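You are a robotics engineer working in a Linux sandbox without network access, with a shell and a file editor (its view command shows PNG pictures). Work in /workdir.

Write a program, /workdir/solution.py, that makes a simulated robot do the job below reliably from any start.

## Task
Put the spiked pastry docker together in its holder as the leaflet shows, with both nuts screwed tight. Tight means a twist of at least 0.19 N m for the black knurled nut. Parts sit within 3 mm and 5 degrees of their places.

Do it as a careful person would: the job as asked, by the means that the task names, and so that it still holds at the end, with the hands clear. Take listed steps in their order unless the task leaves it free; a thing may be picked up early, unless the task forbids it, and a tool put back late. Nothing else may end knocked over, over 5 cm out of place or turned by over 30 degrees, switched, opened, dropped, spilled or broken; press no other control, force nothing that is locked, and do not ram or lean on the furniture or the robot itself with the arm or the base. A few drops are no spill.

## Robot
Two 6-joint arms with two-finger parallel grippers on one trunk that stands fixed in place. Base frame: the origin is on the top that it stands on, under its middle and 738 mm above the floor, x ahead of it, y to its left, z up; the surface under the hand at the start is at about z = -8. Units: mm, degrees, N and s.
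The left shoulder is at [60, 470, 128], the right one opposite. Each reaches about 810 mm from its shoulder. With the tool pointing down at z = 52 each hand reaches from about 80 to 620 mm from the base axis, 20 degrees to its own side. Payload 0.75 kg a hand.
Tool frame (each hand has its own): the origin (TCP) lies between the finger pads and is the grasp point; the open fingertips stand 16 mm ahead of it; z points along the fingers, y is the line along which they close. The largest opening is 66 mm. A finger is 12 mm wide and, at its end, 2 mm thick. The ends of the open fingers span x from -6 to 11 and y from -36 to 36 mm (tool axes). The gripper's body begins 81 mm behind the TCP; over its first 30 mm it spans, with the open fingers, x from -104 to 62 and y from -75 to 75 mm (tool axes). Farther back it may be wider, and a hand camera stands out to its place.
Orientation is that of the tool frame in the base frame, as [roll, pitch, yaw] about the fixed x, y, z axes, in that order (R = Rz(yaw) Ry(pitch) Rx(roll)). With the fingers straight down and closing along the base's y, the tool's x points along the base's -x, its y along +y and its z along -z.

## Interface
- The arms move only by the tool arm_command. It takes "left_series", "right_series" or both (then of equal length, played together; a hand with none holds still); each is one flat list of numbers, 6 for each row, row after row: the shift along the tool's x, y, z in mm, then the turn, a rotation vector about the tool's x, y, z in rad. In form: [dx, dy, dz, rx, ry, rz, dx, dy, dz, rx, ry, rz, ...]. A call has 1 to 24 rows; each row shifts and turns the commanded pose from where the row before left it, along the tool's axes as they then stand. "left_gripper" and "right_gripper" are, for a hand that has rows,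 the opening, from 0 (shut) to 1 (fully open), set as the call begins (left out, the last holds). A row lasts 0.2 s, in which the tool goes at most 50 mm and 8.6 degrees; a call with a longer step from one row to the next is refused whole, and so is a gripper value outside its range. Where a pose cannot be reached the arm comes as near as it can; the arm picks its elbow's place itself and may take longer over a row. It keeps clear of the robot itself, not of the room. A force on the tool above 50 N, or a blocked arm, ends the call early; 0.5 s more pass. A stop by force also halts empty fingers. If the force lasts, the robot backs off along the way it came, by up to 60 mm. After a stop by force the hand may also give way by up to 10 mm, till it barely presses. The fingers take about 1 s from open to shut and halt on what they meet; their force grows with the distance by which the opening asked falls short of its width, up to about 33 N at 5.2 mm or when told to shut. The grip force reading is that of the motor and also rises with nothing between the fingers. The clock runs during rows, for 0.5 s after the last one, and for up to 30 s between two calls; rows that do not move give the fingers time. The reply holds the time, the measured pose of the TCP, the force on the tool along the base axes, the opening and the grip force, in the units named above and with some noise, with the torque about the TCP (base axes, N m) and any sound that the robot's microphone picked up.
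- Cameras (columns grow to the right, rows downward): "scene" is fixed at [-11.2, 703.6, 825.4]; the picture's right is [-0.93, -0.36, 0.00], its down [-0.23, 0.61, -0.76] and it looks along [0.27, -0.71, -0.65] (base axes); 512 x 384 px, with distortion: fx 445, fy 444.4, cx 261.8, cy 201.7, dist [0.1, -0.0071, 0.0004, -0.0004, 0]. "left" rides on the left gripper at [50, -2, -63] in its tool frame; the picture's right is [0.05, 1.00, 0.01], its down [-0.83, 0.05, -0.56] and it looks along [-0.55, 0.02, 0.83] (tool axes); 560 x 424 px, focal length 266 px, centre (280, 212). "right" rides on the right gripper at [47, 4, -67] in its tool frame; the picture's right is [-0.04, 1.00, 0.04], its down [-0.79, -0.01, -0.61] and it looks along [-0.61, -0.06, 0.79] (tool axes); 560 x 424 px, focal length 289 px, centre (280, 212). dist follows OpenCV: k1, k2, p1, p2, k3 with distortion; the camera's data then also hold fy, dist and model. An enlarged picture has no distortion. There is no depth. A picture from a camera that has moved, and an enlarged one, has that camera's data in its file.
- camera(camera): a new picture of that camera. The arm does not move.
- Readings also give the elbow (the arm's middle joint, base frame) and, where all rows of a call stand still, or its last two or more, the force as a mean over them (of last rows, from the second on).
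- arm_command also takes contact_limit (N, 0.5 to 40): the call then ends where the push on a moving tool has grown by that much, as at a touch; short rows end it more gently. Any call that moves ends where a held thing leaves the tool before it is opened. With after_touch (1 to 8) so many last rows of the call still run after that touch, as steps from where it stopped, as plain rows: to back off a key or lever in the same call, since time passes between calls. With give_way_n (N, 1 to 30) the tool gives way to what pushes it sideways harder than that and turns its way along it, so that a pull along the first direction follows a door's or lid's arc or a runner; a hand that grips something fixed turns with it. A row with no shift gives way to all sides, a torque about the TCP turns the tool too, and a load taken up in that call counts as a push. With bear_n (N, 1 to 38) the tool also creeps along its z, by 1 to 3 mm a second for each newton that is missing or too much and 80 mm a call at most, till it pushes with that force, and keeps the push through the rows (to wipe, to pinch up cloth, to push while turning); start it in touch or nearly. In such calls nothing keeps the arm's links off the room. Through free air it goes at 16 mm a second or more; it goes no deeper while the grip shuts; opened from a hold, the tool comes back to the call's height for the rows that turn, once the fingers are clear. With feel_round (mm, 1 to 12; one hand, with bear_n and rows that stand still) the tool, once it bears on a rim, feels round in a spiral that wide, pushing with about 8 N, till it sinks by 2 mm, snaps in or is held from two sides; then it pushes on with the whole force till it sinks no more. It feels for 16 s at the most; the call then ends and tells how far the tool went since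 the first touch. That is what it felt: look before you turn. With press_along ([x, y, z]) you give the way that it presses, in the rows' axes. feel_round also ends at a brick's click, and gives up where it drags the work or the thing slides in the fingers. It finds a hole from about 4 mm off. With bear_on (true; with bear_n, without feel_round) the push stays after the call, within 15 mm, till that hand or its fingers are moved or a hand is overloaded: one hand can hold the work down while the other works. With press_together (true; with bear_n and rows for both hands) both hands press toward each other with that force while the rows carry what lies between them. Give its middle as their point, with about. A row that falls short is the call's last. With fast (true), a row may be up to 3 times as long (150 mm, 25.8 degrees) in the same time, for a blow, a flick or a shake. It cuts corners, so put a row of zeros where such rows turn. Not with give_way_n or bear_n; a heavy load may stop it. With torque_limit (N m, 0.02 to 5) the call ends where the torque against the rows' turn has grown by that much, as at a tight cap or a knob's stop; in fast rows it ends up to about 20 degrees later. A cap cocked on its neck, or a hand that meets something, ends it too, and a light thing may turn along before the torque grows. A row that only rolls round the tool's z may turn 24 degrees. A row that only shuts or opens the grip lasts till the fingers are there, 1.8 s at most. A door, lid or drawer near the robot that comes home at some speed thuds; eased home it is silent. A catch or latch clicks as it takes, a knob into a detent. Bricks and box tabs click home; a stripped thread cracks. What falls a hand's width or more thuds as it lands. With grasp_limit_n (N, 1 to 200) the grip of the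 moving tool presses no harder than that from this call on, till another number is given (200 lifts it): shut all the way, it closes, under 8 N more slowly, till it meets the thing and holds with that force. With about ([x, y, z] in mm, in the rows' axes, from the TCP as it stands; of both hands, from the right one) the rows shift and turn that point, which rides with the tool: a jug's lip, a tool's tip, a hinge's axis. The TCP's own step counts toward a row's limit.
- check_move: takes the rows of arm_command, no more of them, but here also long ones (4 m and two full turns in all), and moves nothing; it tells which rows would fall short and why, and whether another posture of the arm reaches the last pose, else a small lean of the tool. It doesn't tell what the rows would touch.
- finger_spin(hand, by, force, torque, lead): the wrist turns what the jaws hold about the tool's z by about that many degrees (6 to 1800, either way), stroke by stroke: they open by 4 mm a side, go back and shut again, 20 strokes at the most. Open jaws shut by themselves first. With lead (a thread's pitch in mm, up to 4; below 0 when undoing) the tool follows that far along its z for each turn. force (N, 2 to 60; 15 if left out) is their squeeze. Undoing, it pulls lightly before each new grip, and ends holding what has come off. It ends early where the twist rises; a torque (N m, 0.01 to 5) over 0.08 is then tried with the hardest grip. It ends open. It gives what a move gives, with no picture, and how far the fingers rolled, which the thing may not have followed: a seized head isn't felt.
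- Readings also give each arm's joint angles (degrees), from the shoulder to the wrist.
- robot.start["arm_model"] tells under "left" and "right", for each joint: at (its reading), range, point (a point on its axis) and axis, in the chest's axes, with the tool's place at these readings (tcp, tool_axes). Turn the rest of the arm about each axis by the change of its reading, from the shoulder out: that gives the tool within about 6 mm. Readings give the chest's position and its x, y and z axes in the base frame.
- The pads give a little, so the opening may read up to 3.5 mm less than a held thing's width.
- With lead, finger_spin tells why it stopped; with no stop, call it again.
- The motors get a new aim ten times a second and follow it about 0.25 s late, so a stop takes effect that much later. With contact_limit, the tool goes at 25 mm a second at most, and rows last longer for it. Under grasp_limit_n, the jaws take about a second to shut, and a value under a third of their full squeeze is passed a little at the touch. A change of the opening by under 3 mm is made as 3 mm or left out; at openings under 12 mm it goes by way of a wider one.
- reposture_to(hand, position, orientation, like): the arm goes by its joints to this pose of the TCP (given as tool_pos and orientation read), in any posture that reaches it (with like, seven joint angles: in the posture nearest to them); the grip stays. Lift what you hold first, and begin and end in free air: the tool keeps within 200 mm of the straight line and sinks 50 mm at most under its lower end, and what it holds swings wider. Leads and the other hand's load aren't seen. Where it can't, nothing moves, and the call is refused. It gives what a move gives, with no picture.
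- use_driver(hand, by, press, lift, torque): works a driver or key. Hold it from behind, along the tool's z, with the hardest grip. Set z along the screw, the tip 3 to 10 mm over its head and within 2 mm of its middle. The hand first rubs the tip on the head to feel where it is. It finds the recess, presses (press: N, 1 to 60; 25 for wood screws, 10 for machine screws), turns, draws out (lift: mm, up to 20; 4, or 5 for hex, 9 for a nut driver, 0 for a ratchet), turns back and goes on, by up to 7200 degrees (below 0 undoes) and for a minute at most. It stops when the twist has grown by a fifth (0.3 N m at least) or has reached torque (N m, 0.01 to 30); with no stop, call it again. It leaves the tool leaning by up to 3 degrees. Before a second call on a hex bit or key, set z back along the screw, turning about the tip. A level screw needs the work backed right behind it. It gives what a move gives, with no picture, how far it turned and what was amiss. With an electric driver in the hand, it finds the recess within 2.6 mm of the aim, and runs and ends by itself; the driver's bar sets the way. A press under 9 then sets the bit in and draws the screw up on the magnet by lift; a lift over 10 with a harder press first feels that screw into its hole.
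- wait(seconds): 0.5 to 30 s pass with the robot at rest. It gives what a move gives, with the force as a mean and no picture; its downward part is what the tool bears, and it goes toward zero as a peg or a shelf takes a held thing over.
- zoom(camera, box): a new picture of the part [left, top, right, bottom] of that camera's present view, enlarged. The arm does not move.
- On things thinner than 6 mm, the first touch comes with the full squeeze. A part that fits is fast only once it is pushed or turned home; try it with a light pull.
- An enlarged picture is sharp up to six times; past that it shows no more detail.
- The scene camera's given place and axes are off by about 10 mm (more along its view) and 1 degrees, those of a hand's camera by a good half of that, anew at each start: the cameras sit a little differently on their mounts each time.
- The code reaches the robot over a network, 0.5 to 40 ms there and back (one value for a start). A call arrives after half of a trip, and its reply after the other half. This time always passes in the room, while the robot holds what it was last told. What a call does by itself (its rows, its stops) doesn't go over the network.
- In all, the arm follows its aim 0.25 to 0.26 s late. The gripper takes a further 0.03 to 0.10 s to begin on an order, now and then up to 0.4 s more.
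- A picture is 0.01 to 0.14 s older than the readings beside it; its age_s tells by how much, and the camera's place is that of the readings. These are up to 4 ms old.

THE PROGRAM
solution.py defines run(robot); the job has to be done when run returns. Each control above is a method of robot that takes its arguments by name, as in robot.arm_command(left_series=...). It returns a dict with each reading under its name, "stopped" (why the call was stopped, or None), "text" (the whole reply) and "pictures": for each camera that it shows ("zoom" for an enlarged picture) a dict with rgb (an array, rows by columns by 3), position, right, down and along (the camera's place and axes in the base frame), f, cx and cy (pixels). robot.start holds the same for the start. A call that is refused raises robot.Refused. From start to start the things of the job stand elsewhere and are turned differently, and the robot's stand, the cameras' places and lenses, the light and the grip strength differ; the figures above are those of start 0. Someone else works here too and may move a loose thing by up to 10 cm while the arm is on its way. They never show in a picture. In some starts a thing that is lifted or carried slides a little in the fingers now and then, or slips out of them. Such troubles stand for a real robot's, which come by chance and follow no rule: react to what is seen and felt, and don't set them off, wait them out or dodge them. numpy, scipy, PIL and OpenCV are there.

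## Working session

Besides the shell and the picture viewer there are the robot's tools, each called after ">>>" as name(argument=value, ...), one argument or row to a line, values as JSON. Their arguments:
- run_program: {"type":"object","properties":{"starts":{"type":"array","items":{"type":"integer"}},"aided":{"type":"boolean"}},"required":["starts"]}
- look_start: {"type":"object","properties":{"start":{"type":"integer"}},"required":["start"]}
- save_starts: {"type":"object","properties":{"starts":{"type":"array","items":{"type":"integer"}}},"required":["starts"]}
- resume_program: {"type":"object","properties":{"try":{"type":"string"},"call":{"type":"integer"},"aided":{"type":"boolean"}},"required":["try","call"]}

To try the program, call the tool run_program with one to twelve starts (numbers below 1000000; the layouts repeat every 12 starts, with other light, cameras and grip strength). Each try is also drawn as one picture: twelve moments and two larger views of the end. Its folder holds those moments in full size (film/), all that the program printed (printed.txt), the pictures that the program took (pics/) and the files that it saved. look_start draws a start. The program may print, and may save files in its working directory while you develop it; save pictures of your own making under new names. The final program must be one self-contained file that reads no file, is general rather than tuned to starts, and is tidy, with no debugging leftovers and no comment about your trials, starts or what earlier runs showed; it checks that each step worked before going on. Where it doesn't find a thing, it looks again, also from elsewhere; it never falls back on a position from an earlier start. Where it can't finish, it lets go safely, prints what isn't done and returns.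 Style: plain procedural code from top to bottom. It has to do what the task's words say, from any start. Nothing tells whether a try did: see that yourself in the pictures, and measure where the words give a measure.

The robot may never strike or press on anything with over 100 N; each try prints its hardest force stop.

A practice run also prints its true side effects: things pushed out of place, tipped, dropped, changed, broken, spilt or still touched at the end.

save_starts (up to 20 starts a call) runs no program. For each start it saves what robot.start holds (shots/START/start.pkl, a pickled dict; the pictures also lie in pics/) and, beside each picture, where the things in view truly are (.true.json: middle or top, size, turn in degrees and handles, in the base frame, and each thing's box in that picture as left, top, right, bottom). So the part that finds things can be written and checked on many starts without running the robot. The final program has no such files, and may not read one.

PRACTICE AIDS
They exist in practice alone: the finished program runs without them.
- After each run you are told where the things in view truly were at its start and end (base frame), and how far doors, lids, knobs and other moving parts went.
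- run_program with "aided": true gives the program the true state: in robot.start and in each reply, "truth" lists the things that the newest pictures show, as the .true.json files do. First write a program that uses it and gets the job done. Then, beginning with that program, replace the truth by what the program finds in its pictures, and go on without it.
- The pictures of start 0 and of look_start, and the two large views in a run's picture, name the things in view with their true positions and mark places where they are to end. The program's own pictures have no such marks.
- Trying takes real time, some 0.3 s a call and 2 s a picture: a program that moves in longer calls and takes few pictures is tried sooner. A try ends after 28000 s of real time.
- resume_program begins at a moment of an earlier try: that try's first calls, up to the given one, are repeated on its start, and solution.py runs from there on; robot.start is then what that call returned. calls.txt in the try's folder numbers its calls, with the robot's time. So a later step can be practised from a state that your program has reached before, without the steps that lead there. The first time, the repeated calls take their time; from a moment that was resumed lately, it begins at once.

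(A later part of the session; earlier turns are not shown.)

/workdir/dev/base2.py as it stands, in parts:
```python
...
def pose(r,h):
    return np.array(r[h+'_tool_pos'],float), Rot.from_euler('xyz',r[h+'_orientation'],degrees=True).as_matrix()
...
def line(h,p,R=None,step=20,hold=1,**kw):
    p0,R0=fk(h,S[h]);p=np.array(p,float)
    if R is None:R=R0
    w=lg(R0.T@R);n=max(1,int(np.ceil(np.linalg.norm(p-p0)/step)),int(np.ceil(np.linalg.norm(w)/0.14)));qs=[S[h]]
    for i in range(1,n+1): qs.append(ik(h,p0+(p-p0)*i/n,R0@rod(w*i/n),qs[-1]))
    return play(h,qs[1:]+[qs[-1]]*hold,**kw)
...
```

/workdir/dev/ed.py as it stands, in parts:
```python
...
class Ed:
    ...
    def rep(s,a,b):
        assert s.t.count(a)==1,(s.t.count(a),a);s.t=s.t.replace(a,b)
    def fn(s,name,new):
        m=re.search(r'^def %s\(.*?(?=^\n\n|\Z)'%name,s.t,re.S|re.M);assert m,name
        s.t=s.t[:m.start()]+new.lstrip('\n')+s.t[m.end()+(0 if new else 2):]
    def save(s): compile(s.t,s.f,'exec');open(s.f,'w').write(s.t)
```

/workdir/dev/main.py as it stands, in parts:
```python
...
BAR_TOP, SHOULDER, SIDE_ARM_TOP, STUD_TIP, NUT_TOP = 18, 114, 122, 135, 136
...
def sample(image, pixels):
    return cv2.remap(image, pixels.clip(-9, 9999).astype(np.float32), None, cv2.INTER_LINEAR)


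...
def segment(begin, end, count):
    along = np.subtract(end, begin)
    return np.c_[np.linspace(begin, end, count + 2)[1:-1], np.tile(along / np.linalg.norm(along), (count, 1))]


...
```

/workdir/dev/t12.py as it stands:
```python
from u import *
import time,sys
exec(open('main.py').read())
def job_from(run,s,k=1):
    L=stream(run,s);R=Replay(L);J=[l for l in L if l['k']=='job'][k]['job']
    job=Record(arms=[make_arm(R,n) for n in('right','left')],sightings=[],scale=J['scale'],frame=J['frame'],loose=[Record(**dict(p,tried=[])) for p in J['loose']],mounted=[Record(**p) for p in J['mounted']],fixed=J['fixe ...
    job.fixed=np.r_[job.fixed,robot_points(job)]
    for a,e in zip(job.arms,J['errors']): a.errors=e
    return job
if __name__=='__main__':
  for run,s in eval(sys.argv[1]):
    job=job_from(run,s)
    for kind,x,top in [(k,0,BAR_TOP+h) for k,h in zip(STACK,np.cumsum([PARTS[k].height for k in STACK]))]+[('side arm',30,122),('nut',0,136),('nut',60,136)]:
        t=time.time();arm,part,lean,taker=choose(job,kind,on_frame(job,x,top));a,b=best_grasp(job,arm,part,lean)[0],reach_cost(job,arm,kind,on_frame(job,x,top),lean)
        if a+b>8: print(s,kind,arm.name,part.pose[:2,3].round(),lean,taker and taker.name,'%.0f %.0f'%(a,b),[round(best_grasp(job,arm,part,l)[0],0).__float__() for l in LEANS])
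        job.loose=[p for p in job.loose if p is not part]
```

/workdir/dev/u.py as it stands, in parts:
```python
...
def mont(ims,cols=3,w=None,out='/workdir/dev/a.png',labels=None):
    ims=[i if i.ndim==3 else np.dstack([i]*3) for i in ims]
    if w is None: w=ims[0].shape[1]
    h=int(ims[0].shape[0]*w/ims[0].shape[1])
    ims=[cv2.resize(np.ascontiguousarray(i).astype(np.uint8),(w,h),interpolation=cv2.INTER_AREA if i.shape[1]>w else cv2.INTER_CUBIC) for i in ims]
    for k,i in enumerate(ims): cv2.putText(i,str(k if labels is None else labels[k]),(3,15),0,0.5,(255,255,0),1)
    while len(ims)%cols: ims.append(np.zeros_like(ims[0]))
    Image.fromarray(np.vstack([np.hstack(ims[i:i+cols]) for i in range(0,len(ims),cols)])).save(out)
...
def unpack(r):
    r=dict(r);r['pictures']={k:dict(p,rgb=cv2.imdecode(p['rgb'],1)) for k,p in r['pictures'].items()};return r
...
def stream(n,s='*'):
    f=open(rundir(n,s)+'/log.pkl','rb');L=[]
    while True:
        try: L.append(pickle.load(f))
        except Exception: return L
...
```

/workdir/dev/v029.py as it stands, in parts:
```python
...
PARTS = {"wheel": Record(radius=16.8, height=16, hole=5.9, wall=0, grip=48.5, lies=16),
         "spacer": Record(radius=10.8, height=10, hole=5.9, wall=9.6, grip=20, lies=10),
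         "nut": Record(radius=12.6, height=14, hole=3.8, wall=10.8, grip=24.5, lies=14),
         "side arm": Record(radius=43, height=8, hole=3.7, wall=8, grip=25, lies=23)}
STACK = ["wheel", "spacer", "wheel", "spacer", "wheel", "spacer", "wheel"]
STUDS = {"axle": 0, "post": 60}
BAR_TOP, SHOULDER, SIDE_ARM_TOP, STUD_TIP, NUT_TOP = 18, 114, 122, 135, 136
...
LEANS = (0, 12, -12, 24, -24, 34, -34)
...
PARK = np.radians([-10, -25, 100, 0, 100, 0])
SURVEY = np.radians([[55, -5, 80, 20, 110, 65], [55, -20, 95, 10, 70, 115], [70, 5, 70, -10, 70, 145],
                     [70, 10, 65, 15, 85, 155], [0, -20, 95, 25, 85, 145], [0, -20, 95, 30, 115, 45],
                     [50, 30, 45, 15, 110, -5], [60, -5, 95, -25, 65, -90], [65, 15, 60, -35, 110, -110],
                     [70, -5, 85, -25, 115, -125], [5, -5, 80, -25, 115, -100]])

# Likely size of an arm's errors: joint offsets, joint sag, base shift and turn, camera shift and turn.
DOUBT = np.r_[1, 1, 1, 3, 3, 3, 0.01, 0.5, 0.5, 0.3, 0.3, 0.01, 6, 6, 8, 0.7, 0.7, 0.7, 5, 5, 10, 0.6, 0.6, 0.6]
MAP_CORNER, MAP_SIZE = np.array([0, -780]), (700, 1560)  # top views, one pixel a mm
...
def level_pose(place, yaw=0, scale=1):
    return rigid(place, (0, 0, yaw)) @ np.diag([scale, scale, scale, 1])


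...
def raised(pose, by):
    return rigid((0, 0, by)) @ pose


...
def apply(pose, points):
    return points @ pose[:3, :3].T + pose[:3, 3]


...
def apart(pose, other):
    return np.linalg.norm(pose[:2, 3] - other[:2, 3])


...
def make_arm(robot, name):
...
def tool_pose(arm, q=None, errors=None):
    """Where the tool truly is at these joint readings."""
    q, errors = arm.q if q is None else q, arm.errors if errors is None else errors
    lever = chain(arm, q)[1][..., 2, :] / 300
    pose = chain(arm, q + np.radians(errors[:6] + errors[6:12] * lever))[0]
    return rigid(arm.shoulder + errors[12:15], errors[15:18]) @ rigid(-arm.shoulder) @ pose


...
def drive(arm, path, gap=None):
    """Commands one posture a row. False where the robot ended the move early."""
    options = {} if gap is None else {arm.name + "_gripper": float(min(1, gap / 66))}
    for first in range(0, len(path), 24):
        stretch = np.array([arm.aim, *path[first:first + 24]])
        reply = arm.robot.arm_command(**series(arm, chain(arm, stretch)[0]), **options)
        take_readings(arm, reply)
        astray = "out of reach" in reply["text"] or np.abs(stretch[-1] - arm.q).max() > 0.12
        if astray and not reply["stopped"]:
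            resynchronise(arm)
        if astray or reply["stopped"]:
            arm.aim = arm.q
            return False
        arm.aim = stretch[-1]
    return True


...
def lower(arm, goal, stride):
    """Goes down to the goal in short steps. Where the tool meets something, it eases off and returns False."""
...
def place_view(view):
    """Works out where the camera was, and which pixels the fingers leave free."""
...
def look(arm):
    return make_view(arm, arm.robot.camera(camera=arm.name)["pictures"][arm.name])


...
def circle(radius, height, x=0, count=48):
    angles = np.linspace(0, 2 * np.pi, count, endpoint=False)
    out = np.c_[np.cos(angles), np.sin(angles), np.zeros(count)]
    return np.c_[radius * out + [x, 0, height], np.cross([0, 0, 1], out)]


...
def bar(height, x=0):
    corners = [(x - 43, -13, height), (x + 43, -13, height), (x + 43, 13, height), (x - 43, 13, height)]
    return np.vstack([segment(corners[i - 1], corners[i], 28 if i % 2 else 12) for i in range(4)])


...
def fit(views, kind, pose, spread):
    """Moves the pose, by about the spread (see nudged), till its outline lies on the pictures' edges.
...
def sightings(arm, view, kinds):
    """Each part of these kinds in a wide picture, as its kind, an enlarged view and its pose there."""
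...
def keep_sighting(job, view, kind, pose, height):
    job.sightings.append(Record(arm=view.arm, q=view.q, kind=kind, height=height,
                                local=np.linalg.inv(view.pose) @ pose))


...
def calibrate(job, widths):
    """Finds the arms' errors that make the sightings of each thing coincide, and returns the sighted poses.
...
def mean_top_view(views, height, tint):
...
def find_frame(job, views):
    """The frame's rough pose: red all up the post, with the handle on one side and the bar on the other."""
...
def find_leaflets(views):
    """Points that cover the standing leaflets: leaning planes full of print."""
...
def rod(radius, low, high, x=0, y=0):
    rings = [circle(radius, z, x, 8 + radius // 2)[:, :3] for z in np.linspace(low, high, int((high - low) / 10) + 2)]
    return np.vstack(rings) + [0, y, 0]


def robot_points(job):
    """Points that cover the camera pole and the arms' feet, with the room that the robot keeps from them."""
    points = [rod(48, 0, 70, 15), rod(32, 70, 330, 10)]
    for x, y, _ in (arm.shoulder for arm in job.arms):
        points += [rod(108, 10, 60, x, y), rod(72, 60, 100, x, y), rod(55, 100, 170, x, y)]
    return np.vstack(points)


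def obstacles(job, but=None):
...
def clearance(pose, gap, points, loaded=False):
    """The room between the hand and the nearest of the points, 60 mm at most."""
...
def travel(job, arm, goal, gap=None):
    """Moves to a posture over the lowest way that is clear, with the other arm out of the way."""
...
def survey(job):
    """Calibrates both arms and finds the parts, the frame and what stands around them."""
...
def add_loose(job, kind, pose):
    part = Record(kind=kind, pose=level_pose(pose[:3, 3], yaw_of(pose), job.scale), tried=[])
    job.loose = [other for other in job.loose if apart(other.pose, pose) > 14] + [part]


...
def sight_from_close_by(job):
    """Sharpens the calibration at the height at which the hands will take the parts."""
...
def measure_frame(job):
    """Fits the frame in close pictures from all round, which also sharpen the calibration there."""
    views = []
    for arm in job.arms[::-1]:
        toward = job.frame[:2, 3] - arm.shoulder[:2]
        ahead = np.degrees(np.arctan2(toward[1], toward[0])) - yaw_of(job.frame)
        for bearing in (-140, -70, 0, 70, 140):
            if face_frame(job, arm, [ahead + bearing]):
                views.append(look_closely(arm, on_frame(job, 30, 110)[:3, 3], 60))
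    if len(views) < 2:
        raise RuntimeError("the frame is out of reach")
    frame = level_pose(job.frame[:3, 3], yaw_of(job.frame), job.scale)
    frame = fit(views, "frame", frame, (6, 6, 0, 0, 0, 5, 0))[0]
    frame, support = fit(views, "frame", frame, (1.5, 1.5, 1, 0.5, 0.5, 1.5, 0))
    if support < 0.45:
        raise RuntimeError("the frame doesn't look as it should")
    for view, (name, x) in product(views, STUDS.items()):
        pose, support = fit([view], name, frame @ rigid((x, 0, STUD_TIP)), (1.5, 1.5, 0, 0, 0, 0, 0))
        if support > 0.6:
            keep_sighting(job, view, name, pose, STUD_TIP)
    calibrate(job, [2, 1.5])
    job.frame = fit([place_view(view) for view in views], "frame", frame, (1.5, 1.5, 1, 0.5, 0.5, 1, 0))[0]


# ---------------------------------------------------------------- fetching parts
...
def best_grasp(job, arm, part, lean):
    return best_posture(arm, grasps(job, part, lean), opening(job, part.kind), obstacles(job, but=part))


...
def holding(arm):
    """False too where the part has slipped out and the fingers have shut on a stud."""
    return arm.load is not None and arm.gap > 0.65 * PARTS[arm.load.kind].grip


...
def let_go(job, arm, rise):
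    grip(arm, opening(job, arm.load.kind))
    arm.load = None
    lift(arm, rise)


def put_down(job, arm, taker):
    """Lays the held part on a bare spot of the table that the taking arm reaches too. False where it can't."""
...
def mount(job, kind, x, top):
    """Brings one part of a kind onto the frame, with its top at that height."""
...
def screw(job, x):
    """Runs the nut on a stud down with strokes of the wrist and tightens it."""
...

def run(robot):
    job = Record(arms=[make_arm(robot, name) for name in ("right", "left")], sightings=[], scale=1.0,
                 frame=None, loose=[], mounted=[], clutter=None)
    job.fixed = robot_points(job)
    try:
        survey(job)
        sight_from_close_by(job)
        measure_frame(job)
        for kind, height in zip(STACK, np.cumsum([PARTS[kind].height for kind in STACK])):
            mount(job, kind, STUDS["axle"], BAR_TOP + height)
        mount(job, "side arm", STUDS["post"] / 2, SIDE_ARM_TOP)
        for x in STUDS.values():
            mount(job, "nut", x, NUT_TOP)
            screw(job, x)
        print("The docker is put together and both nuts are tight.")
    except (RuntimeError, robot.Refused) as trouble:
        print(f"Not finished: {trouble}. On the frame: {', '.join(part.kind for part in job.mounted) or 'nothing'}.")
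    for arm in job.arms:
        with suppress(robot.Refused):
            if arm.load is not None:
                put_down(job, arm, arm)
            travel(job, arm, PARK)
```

View /workdir/dev/a.png

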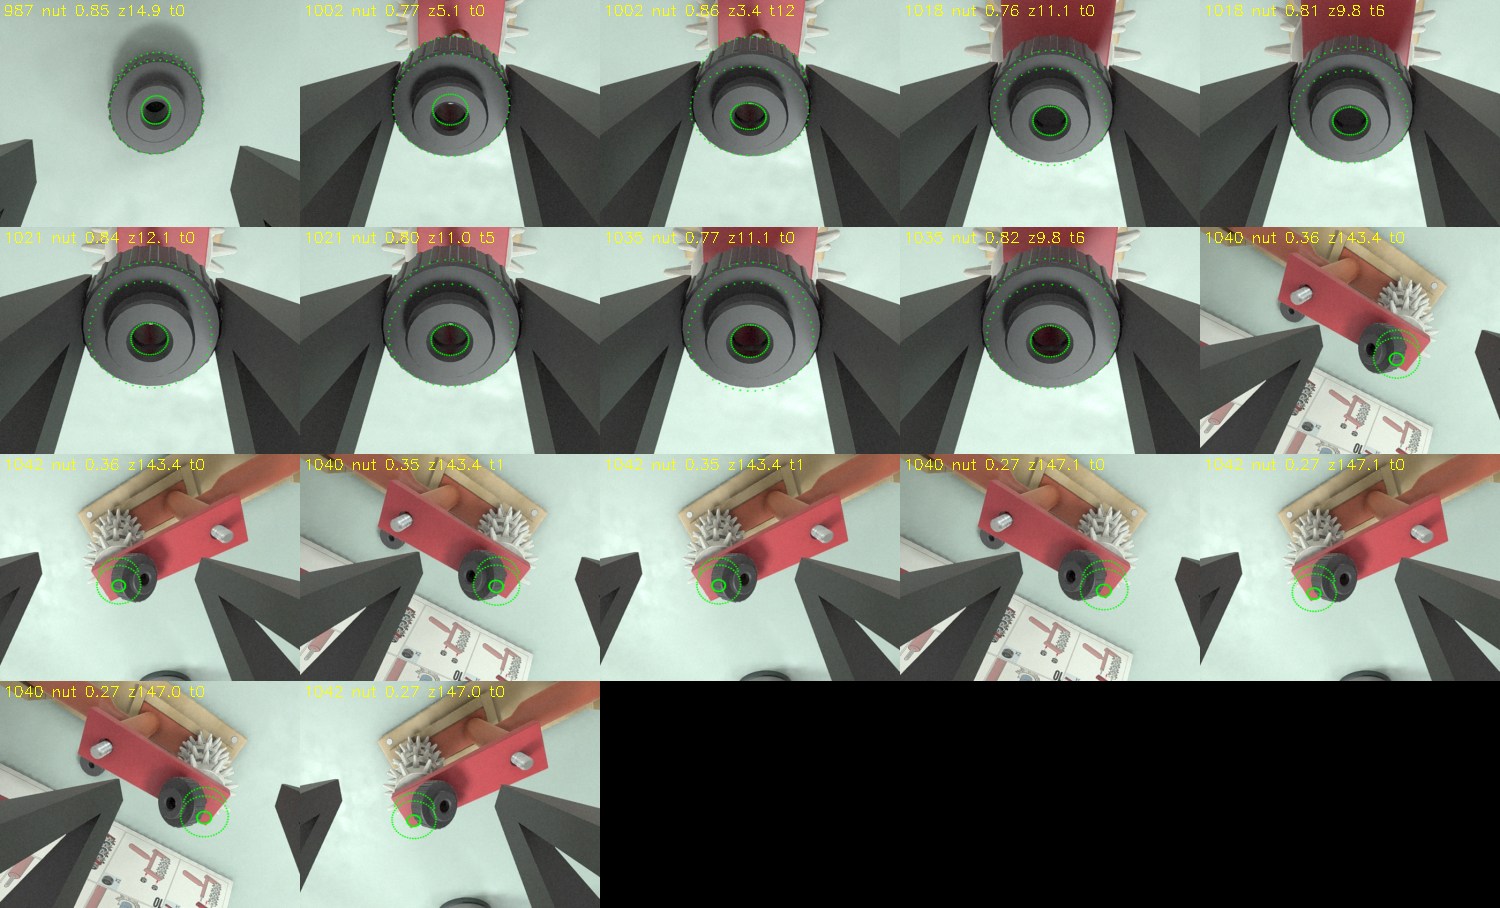

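```bash
cd /workdir/dev && cat > t26.py <<'E'
import t12
from t12 import *
def allowed(arm,q):
    P=tool_pose(arm,q)
    if np.linalg.norm(P[:2,3]-arm.shoulder[:2])>240: return True
    x,y,_=arm.shoulder
    return clearance(P,40,np.r_[rod(90,10,90,x,y),rod(50,90,160,x,y)])>18
t12.allowed=allowed
ims=[]
for run,s in eval(sys.argv[1]):
    job=job_from(run,s);parts=job.loose;job.loose=[]
    for kind in ('spacer','wheel'):
        im=np.full((640,1000,3),255,np.uint8);px=lambda p:(int(350-p[1]),int(640-p[0]))
        for x in range(85,560,25):
            for y in range(-600,280,25):
                part=Record(kind=kind,pose=level_pose((x,y,PARTS[kind].height),x*7+y,job.scale));c=np.inf
                for lean in LEANS:
                    for arm in job.arms:
                        if c==np.inf: c=best_grasp(job,arm,part,lean)[0]
                cv2.circle(im,px((x,y)),7,(255,0,0) if c==np.inf else (255,200,0) if c>50 else (160,230,160),-1)
        for p in obstacles(job): cv2.circle(im,px(p),1,(0,0,0),-1)
        for p in parts: cv2.circle(im,px(p.pose[:3,3]),int(PARTS[p.kind].grip/2),(0,0,255),2)
        ims.append(im)
mont(ims,2,700)
E
time python t26.py "[(27,51),(27,52),(25,44)]"
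```

```text
real	3m43.602s
user	3m40.582s
sys	0m2.735s
```

View /workdir/dev/a.png

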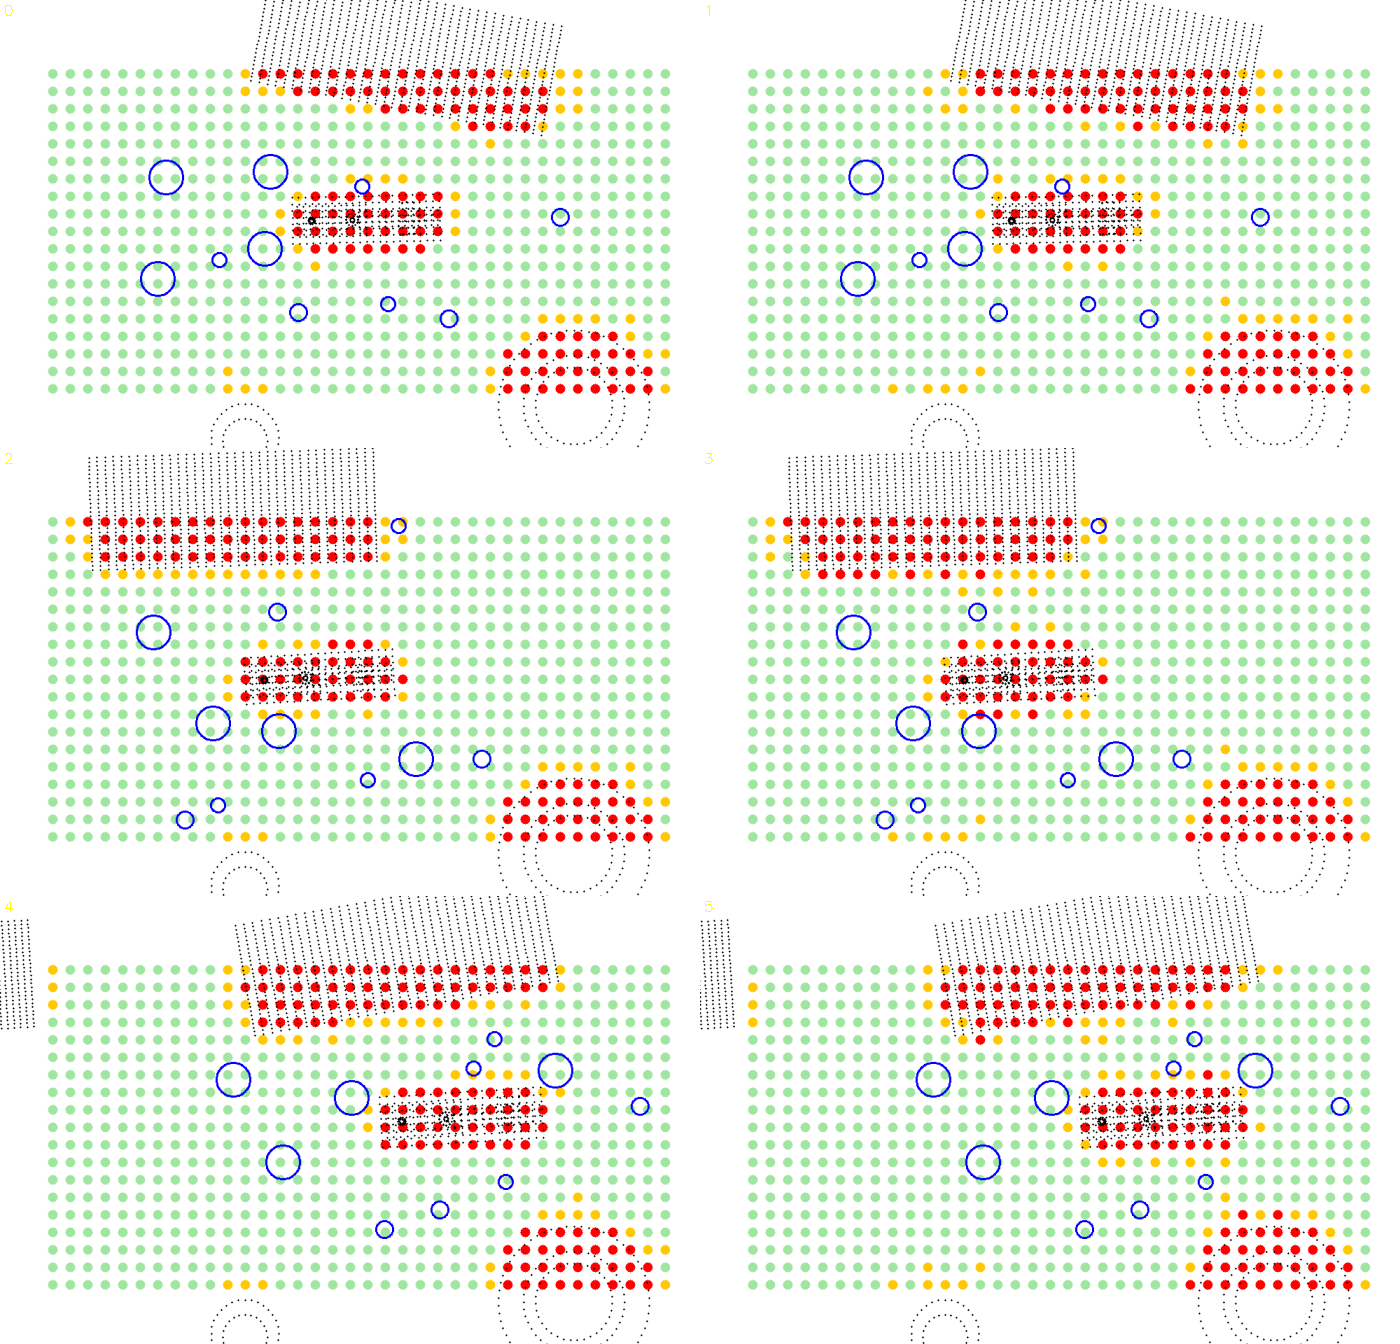

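```bash
cd /workdir/dev && cat > t27.py <<'E'
import t12
from t12 import *
def allowed(arm,q):
    P=tool_pose(arm,q)
    if np.linalg.norm(P[:2,3]-arm.shoulder[:2])>240: return True
    x,y,_=arm.shoulder
    return clearance(P,40,np.r_[rod(90,10,90,x,y),rod(50,90,160,x,y)])>18
t12.allowed=allowed
ims=[];rng=np.random.default_rng(0)
for run,s in eval(sys.argv[1]):
    job=job_from(run,s,8);parts=job.loose;job.loose=[];O=obstacles(job);K=KDTree(O[:,:2]);n=bad=0
    im=np.full((640,1000,3),255,np.uint8);px=lambda p:(int(350-p[1]),int(640-p[0]))
    while n<400:
        part=Record(kind='side arm',pose=level_pose((rng.uniform(100,520),rng.uniform(-590,200),23),rng.uniform(0,360),job.scale));c=np.inf
        if K.query(apply(part.pose,bar(0)[:,:3])[:,:2])[0].min()<12 or np.linalg.norm(part.pose[:2,3]-[60,-470])<120: continue
        for lean in LEANS:
            for arm in job.arms:
                if c==np.inf: c=best_grasp(job,arm,part,lean)[0]
        n+=1;bad+=c==np.inf
        a,b=apply(part.pose,np.array([[-43,0,0],[43,0,0]]))
        cv2.line(im,px(a),px(b),(255,0,0) if c==np.inf else (255,200,0) if c>50 else (200,240,200),3 if c==np.inf else 1)
    print(s,bad/n)
    for p in O: cv2.circle(im,px(p),1,(0,0,0),-1)
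    ims.append(im)
mont(ims,2,700)
E
time python t27.py "[(27,51),(25,44)]"
```

```text
51 0.0025
44 0.0175
real	0m8.155s
user	0m8.090s
sys	0m0.216s
```

View /workdir/dev/a.png

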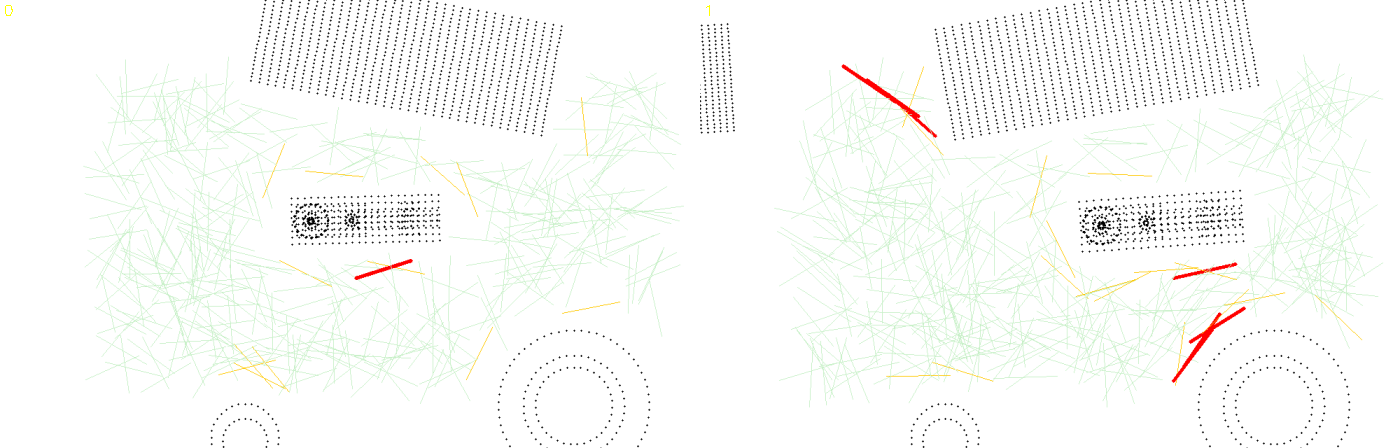

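```bash
cd /workdir/dev && python - <<'E'
from ed import *
e=Ed()
e.fn('survey','''def survey(job, postures):
    """Calibrates both arms and finds the parts, the frame and what stands around them. False where it doesn't."""
    views = []
    for arm, q in product(job.arms[::-1], postures):
        travel(job, arm, q, 66)
        views.append(look(arm))
        for kind, view, pose in sightings(arm, views[-1], PARTS):
            keep_sighting(job, view, kind, pose, PARTS[kind].lies)
    if len(job.sightings) < 20:
        return False
    poses, job.loose = calibrate(job, [60, 50, 40, 30, 25, 20, 15, 10, 6, 3, 2, 1.5]), []
    for seen, pose in zip(job.sightings, poses):
        if sum(apart(pose, other) < 3 for other in poses) > 1:
            add_loose(job, seen.kind, pose)
    job.frame = find_frame(job, [place_view(view) for view in views])
    if job.frame is None or not job.loose:
        return False
    job.fixed = np.vstack([robot_points(job), find_leaflets(views)])
    light = cv2.GaussianBlur(mean_top_view(views, 8, 0), (0, 0), 2)
    marked = np.abs(light - cv2.GaussianBlur(light, (0, 0), 12)) > 0.08
    marks = 4 * np.argwhere(marked[::4, ::4])[:, ::-1] + MAP_CORNER
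    job.clutter = marks[KDTree([part.pose[:2, 3] for part in job.loose]).query(marks)[0] > 40]
    sight_from_close_by(job)
    return True
''')
e.rep('''    """Fits the frame in close pictures from all round, which also sharpen the calibration there."""''',
'''    """Fits the frame in close pictures from all round, which also sharpen the calibration. False where it doesn't fit."""''')
e.rep('''    if len(views) < 2:
        raise RuntimeError("the frame is out of reach")''','''    if len(views) < 2:
        return False''')
e.rep('''        raise RuntimeError("the frame doesn't look as it should")''','''        return False''')
e.rep('''"frame", frame, (1.5, 1.5, 1, 0.5, 0.5, 1, 0))[0]
''','''"frame", frame, (1.5, 1.5, 1, 0.5, 0.5, 1, 0))[0]
    return True
''')
e.rep('''[70, -5, 85, -25, 115, -125], [5, -5, 80, -25, 115, -100]])
''','''[70, -5, 85, -25, 115, -125], [5, -5, 80, -25, 115, -100]])
SECOND_SURVEY = SURVEY + np.radians([-7, 0, 0, 0, -7, 3.5])
''')
e.s=e.s[:e.s.index('def run(robot):')]+'''def park(job, arm):
    """Lays down whatever the arm still holds and takes it out of the way."""
    if holding(arm) and not put_down(job, arm, arm):
        lower(arm, raised(tool_pose(arm), -tool_pose(arm)[2, 3]), 5)
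    if arm.load is not None:
        let_go(job, arm, 50)
    travel(job, arm, PARK)


def run(robot):
    job = Record(arms=[make_arm(robot, name) for name in ("right", "left")], sightings=[], scale=1.0,
                 frame=None, loose=[], mounted=[], clutter=None)
    job.fixed = robot_points(job)
    tops = BAR_TOP + np.cumsum([PARTS[kind].height for kind in STACK])
    steps = [(kind, STUDS["axle"], top) for kind, top in zip(STACK, tops)]
    steps += [("side arm", STUDS["post"] / 2, SIDE_ARM_TOP)] + [("nut", x, NUT_TOP) for x in STUDS.values()]
    try:
        if not any(survey(job, postures) and measure_frame(job) for postures in (SURVEY, SECOND_SURVEY)):
            raise RuntimeError("the docker's frame and parts weren't found")
        while steps:
            kind, x, top = steps[0]
            mount(job, kind, x, top)
            if kind == "nut":
                screw(job, x)
            steps.pop(0)
        print("The docker is put together and both nuts are tight.")
    except (RuntimeError, ValueError, robot.Refused) as trouble:
        print(f"Not finished: {trouble}. Still to be fitted: {', '.join(kind for kind, _, _ in steps)}.")
    for arm in job.arms:
        with suppress(robot.Refused):
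            park(job, arm)
'''
e.save()
E
cat ed.py; diff v029.py main.py | head -120; python -c "exec(open('main.py').read())"; cp main.py ../solution.py; awk 'length>125' main.py | wc -l; wc -l main.py
```

```text
import re
class Ed:
    def __init__(s,f='main.py'): s.f=f;s.t=open(f).read()
    def rep(s,a,b):
        assert s.t.count(a)==1,(s.t.count(a),a);s.t=s.t.replace(a,b)
    def fn(s,name,new):
        m=re.search(r'^def %s\(.*?(?=^\n\n|\Z)'%name,s.t,re.S|re.M);assert m,name
        s.t=s.t[:m.start()]+new.lstrip('\n')+s.t[m.end()+(0 if new else 2):]
    def save(s): compile(s.t,s.f,'exec');open(s.f,'w').write(s.t)
1
1135 main.pyTraceback (most recent call last):
  File "<stdin>", line 42, in <module>
AttributeError: 'Ed' object has no attribute 's'
```

```bash
cd /workdir/dev && python - <<'E'
from ed import *
e=Ed()
e.fn('survey','''def survey(job, postures):
    """Calibrates both arms and finds the parts, the frame and what stands around them. False where it doesn't."""
    views = []
    for arm, q in product(job.arms[::-1], postures):
        travel(job, arm, q, 66)
        views.append(look(arm))
        for kind, view, pose in sightings(arm, views[-1], PARTS):
            keep_sighting(job, view, kind, pose, PARTS[kind].lies)
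    if len(job.sightings) < 20:
        return False
    poses, job.loose = calibrate(job, [60, 50, 40, 30, 25, 20, 15, 10, 6, 3, 2, 1.5]), []
    for seen, pose in zip(job.sightings, poses):
        if sum(apart(pose, other) < 3 for other in poses) > 1:
            add_loose(job, seen.kind, pose)
    job.frame = find_frame(job, [place_view(view) for view in views])
    if job.frame is None or not job.loose:
        return False
    job.fixed = np.vstack([robot_points(job), find_leaflets(views)])
    light = cv2.GaussianBlur(mean_top_view(views, 8, 0), (0, 0), 2)
    marked = np.abs(light - cv2.GaussianBlur(light, (0, 0), 12)) > 0.08
    marks = 4 * np.argwhere(marked[::4, ::4])[:, ::-1] + MAP_CORNER
    job.clutter = marks[KDTree([part.pose[:2, 3] for part in job.loose]).query(marks)[0] > 40]
    sight_from_close_by(job)
    return True
''')
e.rep('''    """Fits the frame in close pictures from all round, which also sharpen the calibration there."""''',
'''    """Fits the frame in close pictures from all round, which also sharpen the calibration. False where it doesn't fit."""''')
e.rep('''    if len(views) < 2:
        raise RuntimeError("the frame is out of reach")''','''    if len(views) < 2:
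        return False''')
e.rep('''        raise RuntimeError("the frame doesn't look as it should")''','''        return False''')
e.rep('''"frame", frame, (1.5, 1.5, 1, 0.5, 0.5, 1, 0))[0]
''','''"frame", frame, (1.5, 1.5, 1, 0.5, 0.5, 1, 0))[0]
    return True
''')
e.rep('''[70, -5, 85, -25, 115, -125], [5, -5, 80, -25, 115, -100]])
''','''[70, -5, 85, -25, 115, -125], [5, -5, 80, -25, 115, -100]])
SECOND_SURVEY = SURVEY + np.radians([-7, 0, 0, 0, -7, 3.5])
''')
e.t=e.t[:e.t.index('def run(robot):')]+'''def park(job, arm):
    """Lays down whatever the arm still holds and takes it out of the way."""
    if holding(arm) and not put_down(job, arm, arm):
        lower(arm, raised(tool_pose(arm), -tool_pose(arm)[2, 3]), 5)
    if arm.load is not None:
        let_go(job, arm, 50)
    travel(job, arm, PARK)


def run(robot):
    job = Record(arms=[make_arm(robot, name) for name in ("right", "left")], sightings=[], scale=1.0,
                 frame=None, loose=[], mounted=[], clutter=None)
    job.fixed = robot_points(job)
    tops = BAR_TOP + np.cumsum([PARTS[kind].height for kind in STACK])
    steps = [(kind, STUDS["axle"], top) for kind, top in zip(STACK, tops)]
    steps += [("side arm", STUDS["post"] / 2, SIDE_ARM_TOP)] + [("nut", x, NUT_TOP) for x in STUDS.values()]
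    try:
        if not any(survey(job, postures) and measure_frame(job) for postures in (SURVEY, SECOND_SURVEY)):
            raise RuntimeError("the docker's frame and parts weren't found")
        while steps:
            kind, x, top = steps[0]
            mount(job, kind, x, top)
            if kind == "nut":
                screw(job, x)
            steps.pop(0)
        print("The docker is put together and both nuts are tight.")
    except (RuntimeError, ValueError, robot.Refused) as trouble:
        print(f"Not finished: {trouble}. Still to be fitted: {', '.join(kind for kind, _, _ in steps)}.")
    for arm in job.arms:
        with suppress(robot.Refused):
            park(job, arm)
'''
e.save()
E
python -c "exec(open('main.py').read())"; cp main.py ../solution.py; awk 'length>124' main.py; wc -l main.py; ls /workdir/runs/029_start56 /workdir/runs/029_start56/pics | head -20; df -h /workdir | tail -1
```

```text
            along = [sample(image, apply(pose, segment((x, 0, 0), (x + 60, 0, 0), 12)[:, :3])[None, :, :2] - MAP_CORNER).mean()
                  rod(9, 18, SHOULDER, 60), rod(5, 18, SHOULDER), rod(3, SHOULDER, STUD_TIP), rod(3, SHOULDER, STUD_TIP, 60)]
1146 main.py
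/workdir/runs/029_start56:
calls.txt
film
film.png
log.pkl
pics
printed.txt
solution.py

/workdir/runs/029_start56/pics:
000_left.json
000_left.png
000_right.json
000_right.png
000_scene.json
000_scene.png
003_left.json
003_left.png
004_zoom.json
004_zoom.png
/dev/vda        252G  8.5G   73G  11% /
```

```bash
cd /workdir/dev && python - <<'E'
from u import *
# the wide picture that shows most of the leaflet, to re-read the last steps
L=stream(29,56);best=[]
for l in L:
    if l['k']=='call' and l['n']=='camera' and l['c']<200:
        p=list(unpack(l['r'])['pictures'].values())[0]
        best.append((len(cv2.SIFT_create().detect(p['rgb'])),l['c'],p['rgb']))
best.sort(key=lambda b:-b[0])
mont([b[2] for b in best[:2]],2,800)
E
ls /workdir/runs | head -30 | tr '\n' ' '
```

```text
002_start1 003_start6 004_start6 005_start10 005_start6 006_start10 007_start10 008_start6 009_start6 010_start6 011_start6 012_start6 013_start6 014_start6 015_start6 016_start6 017_start4 018_start24 018_start25 018_start26 018_start27 018_start29 018_start30 018_start31 018_start32 018_start33 018_start34 018_start35 018_start4 019_start6 
```

View /workdir/dev/a.png

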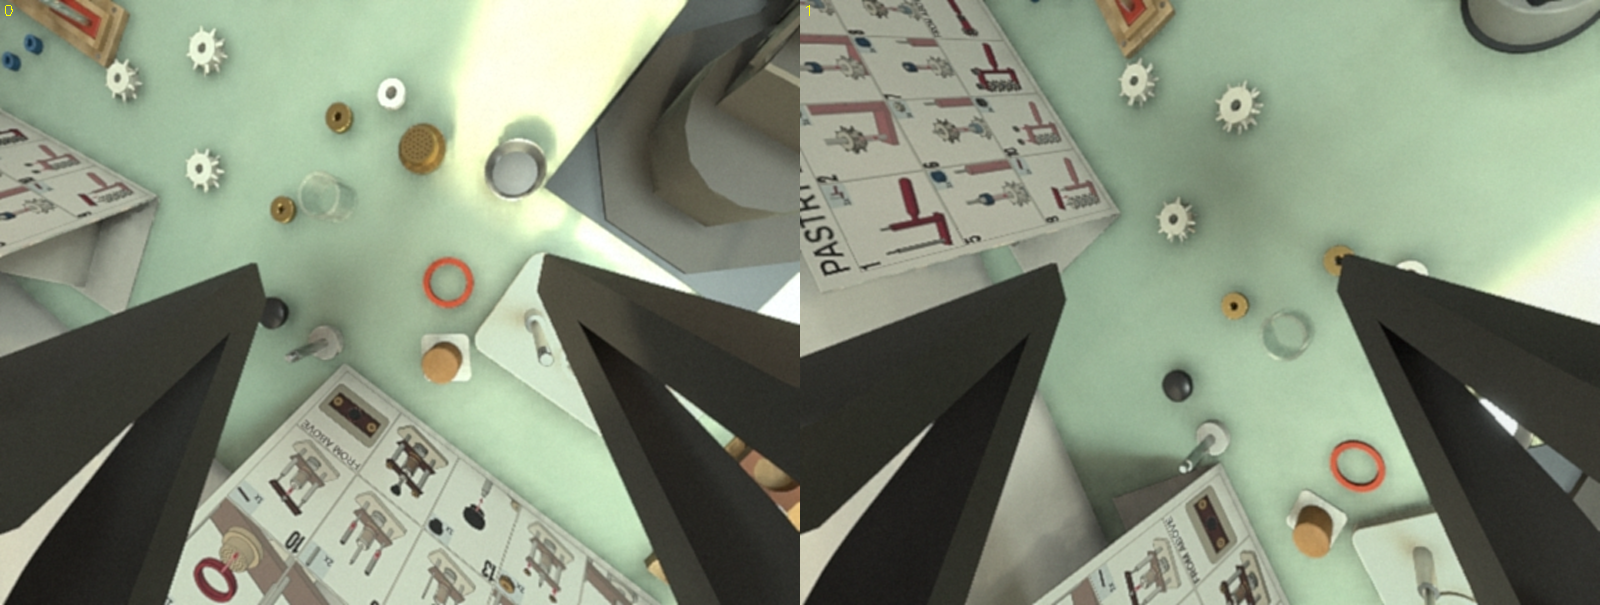

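```bash
cd /workdir/dev && python - <<'E'
from ed import *
e=Ed()
e.rep('''            along = [sample(image, apply(pose, segment((x, 0, 0), (x + 60, 0, 0), 12)[:, :3])[None, :, :2] - MAP_CORNER).mean()
                     for image, x in ((handle, 110), (foot, -8))]
''','''            lines = [apply(pose, segment((x, 0, 0), (x + 60, 0, 0), 12)[:, :3]) for x in (110, -8)]
            along = [sample(image, line[None, :, :2] - MAP_CORNER).mean() for image, line in zip((handle, foot), lines)]
''')
e.rep('''                  rod(9, 18, SHOULDER, 60), rod(5, 18, SHOULDER), rod(3, SHOULDER, STUD_TIP), rod(3, SHOULDER, STUD_TIP, 60)]
''','''                  rod(5, BAR_TOP, SHOULDER), rod(9, BAR_TOP, SHOULDER, STUDS["post"])]
        holder += [rod(3, SHOULDER, STUD_TIP, x) for x in STUDS.values()]
''')
e.save()
E
python -c "exec(open('main.py').read())"; cp main.py ../solution.py; cp main.py v030.py
```

```text
(no output)
```

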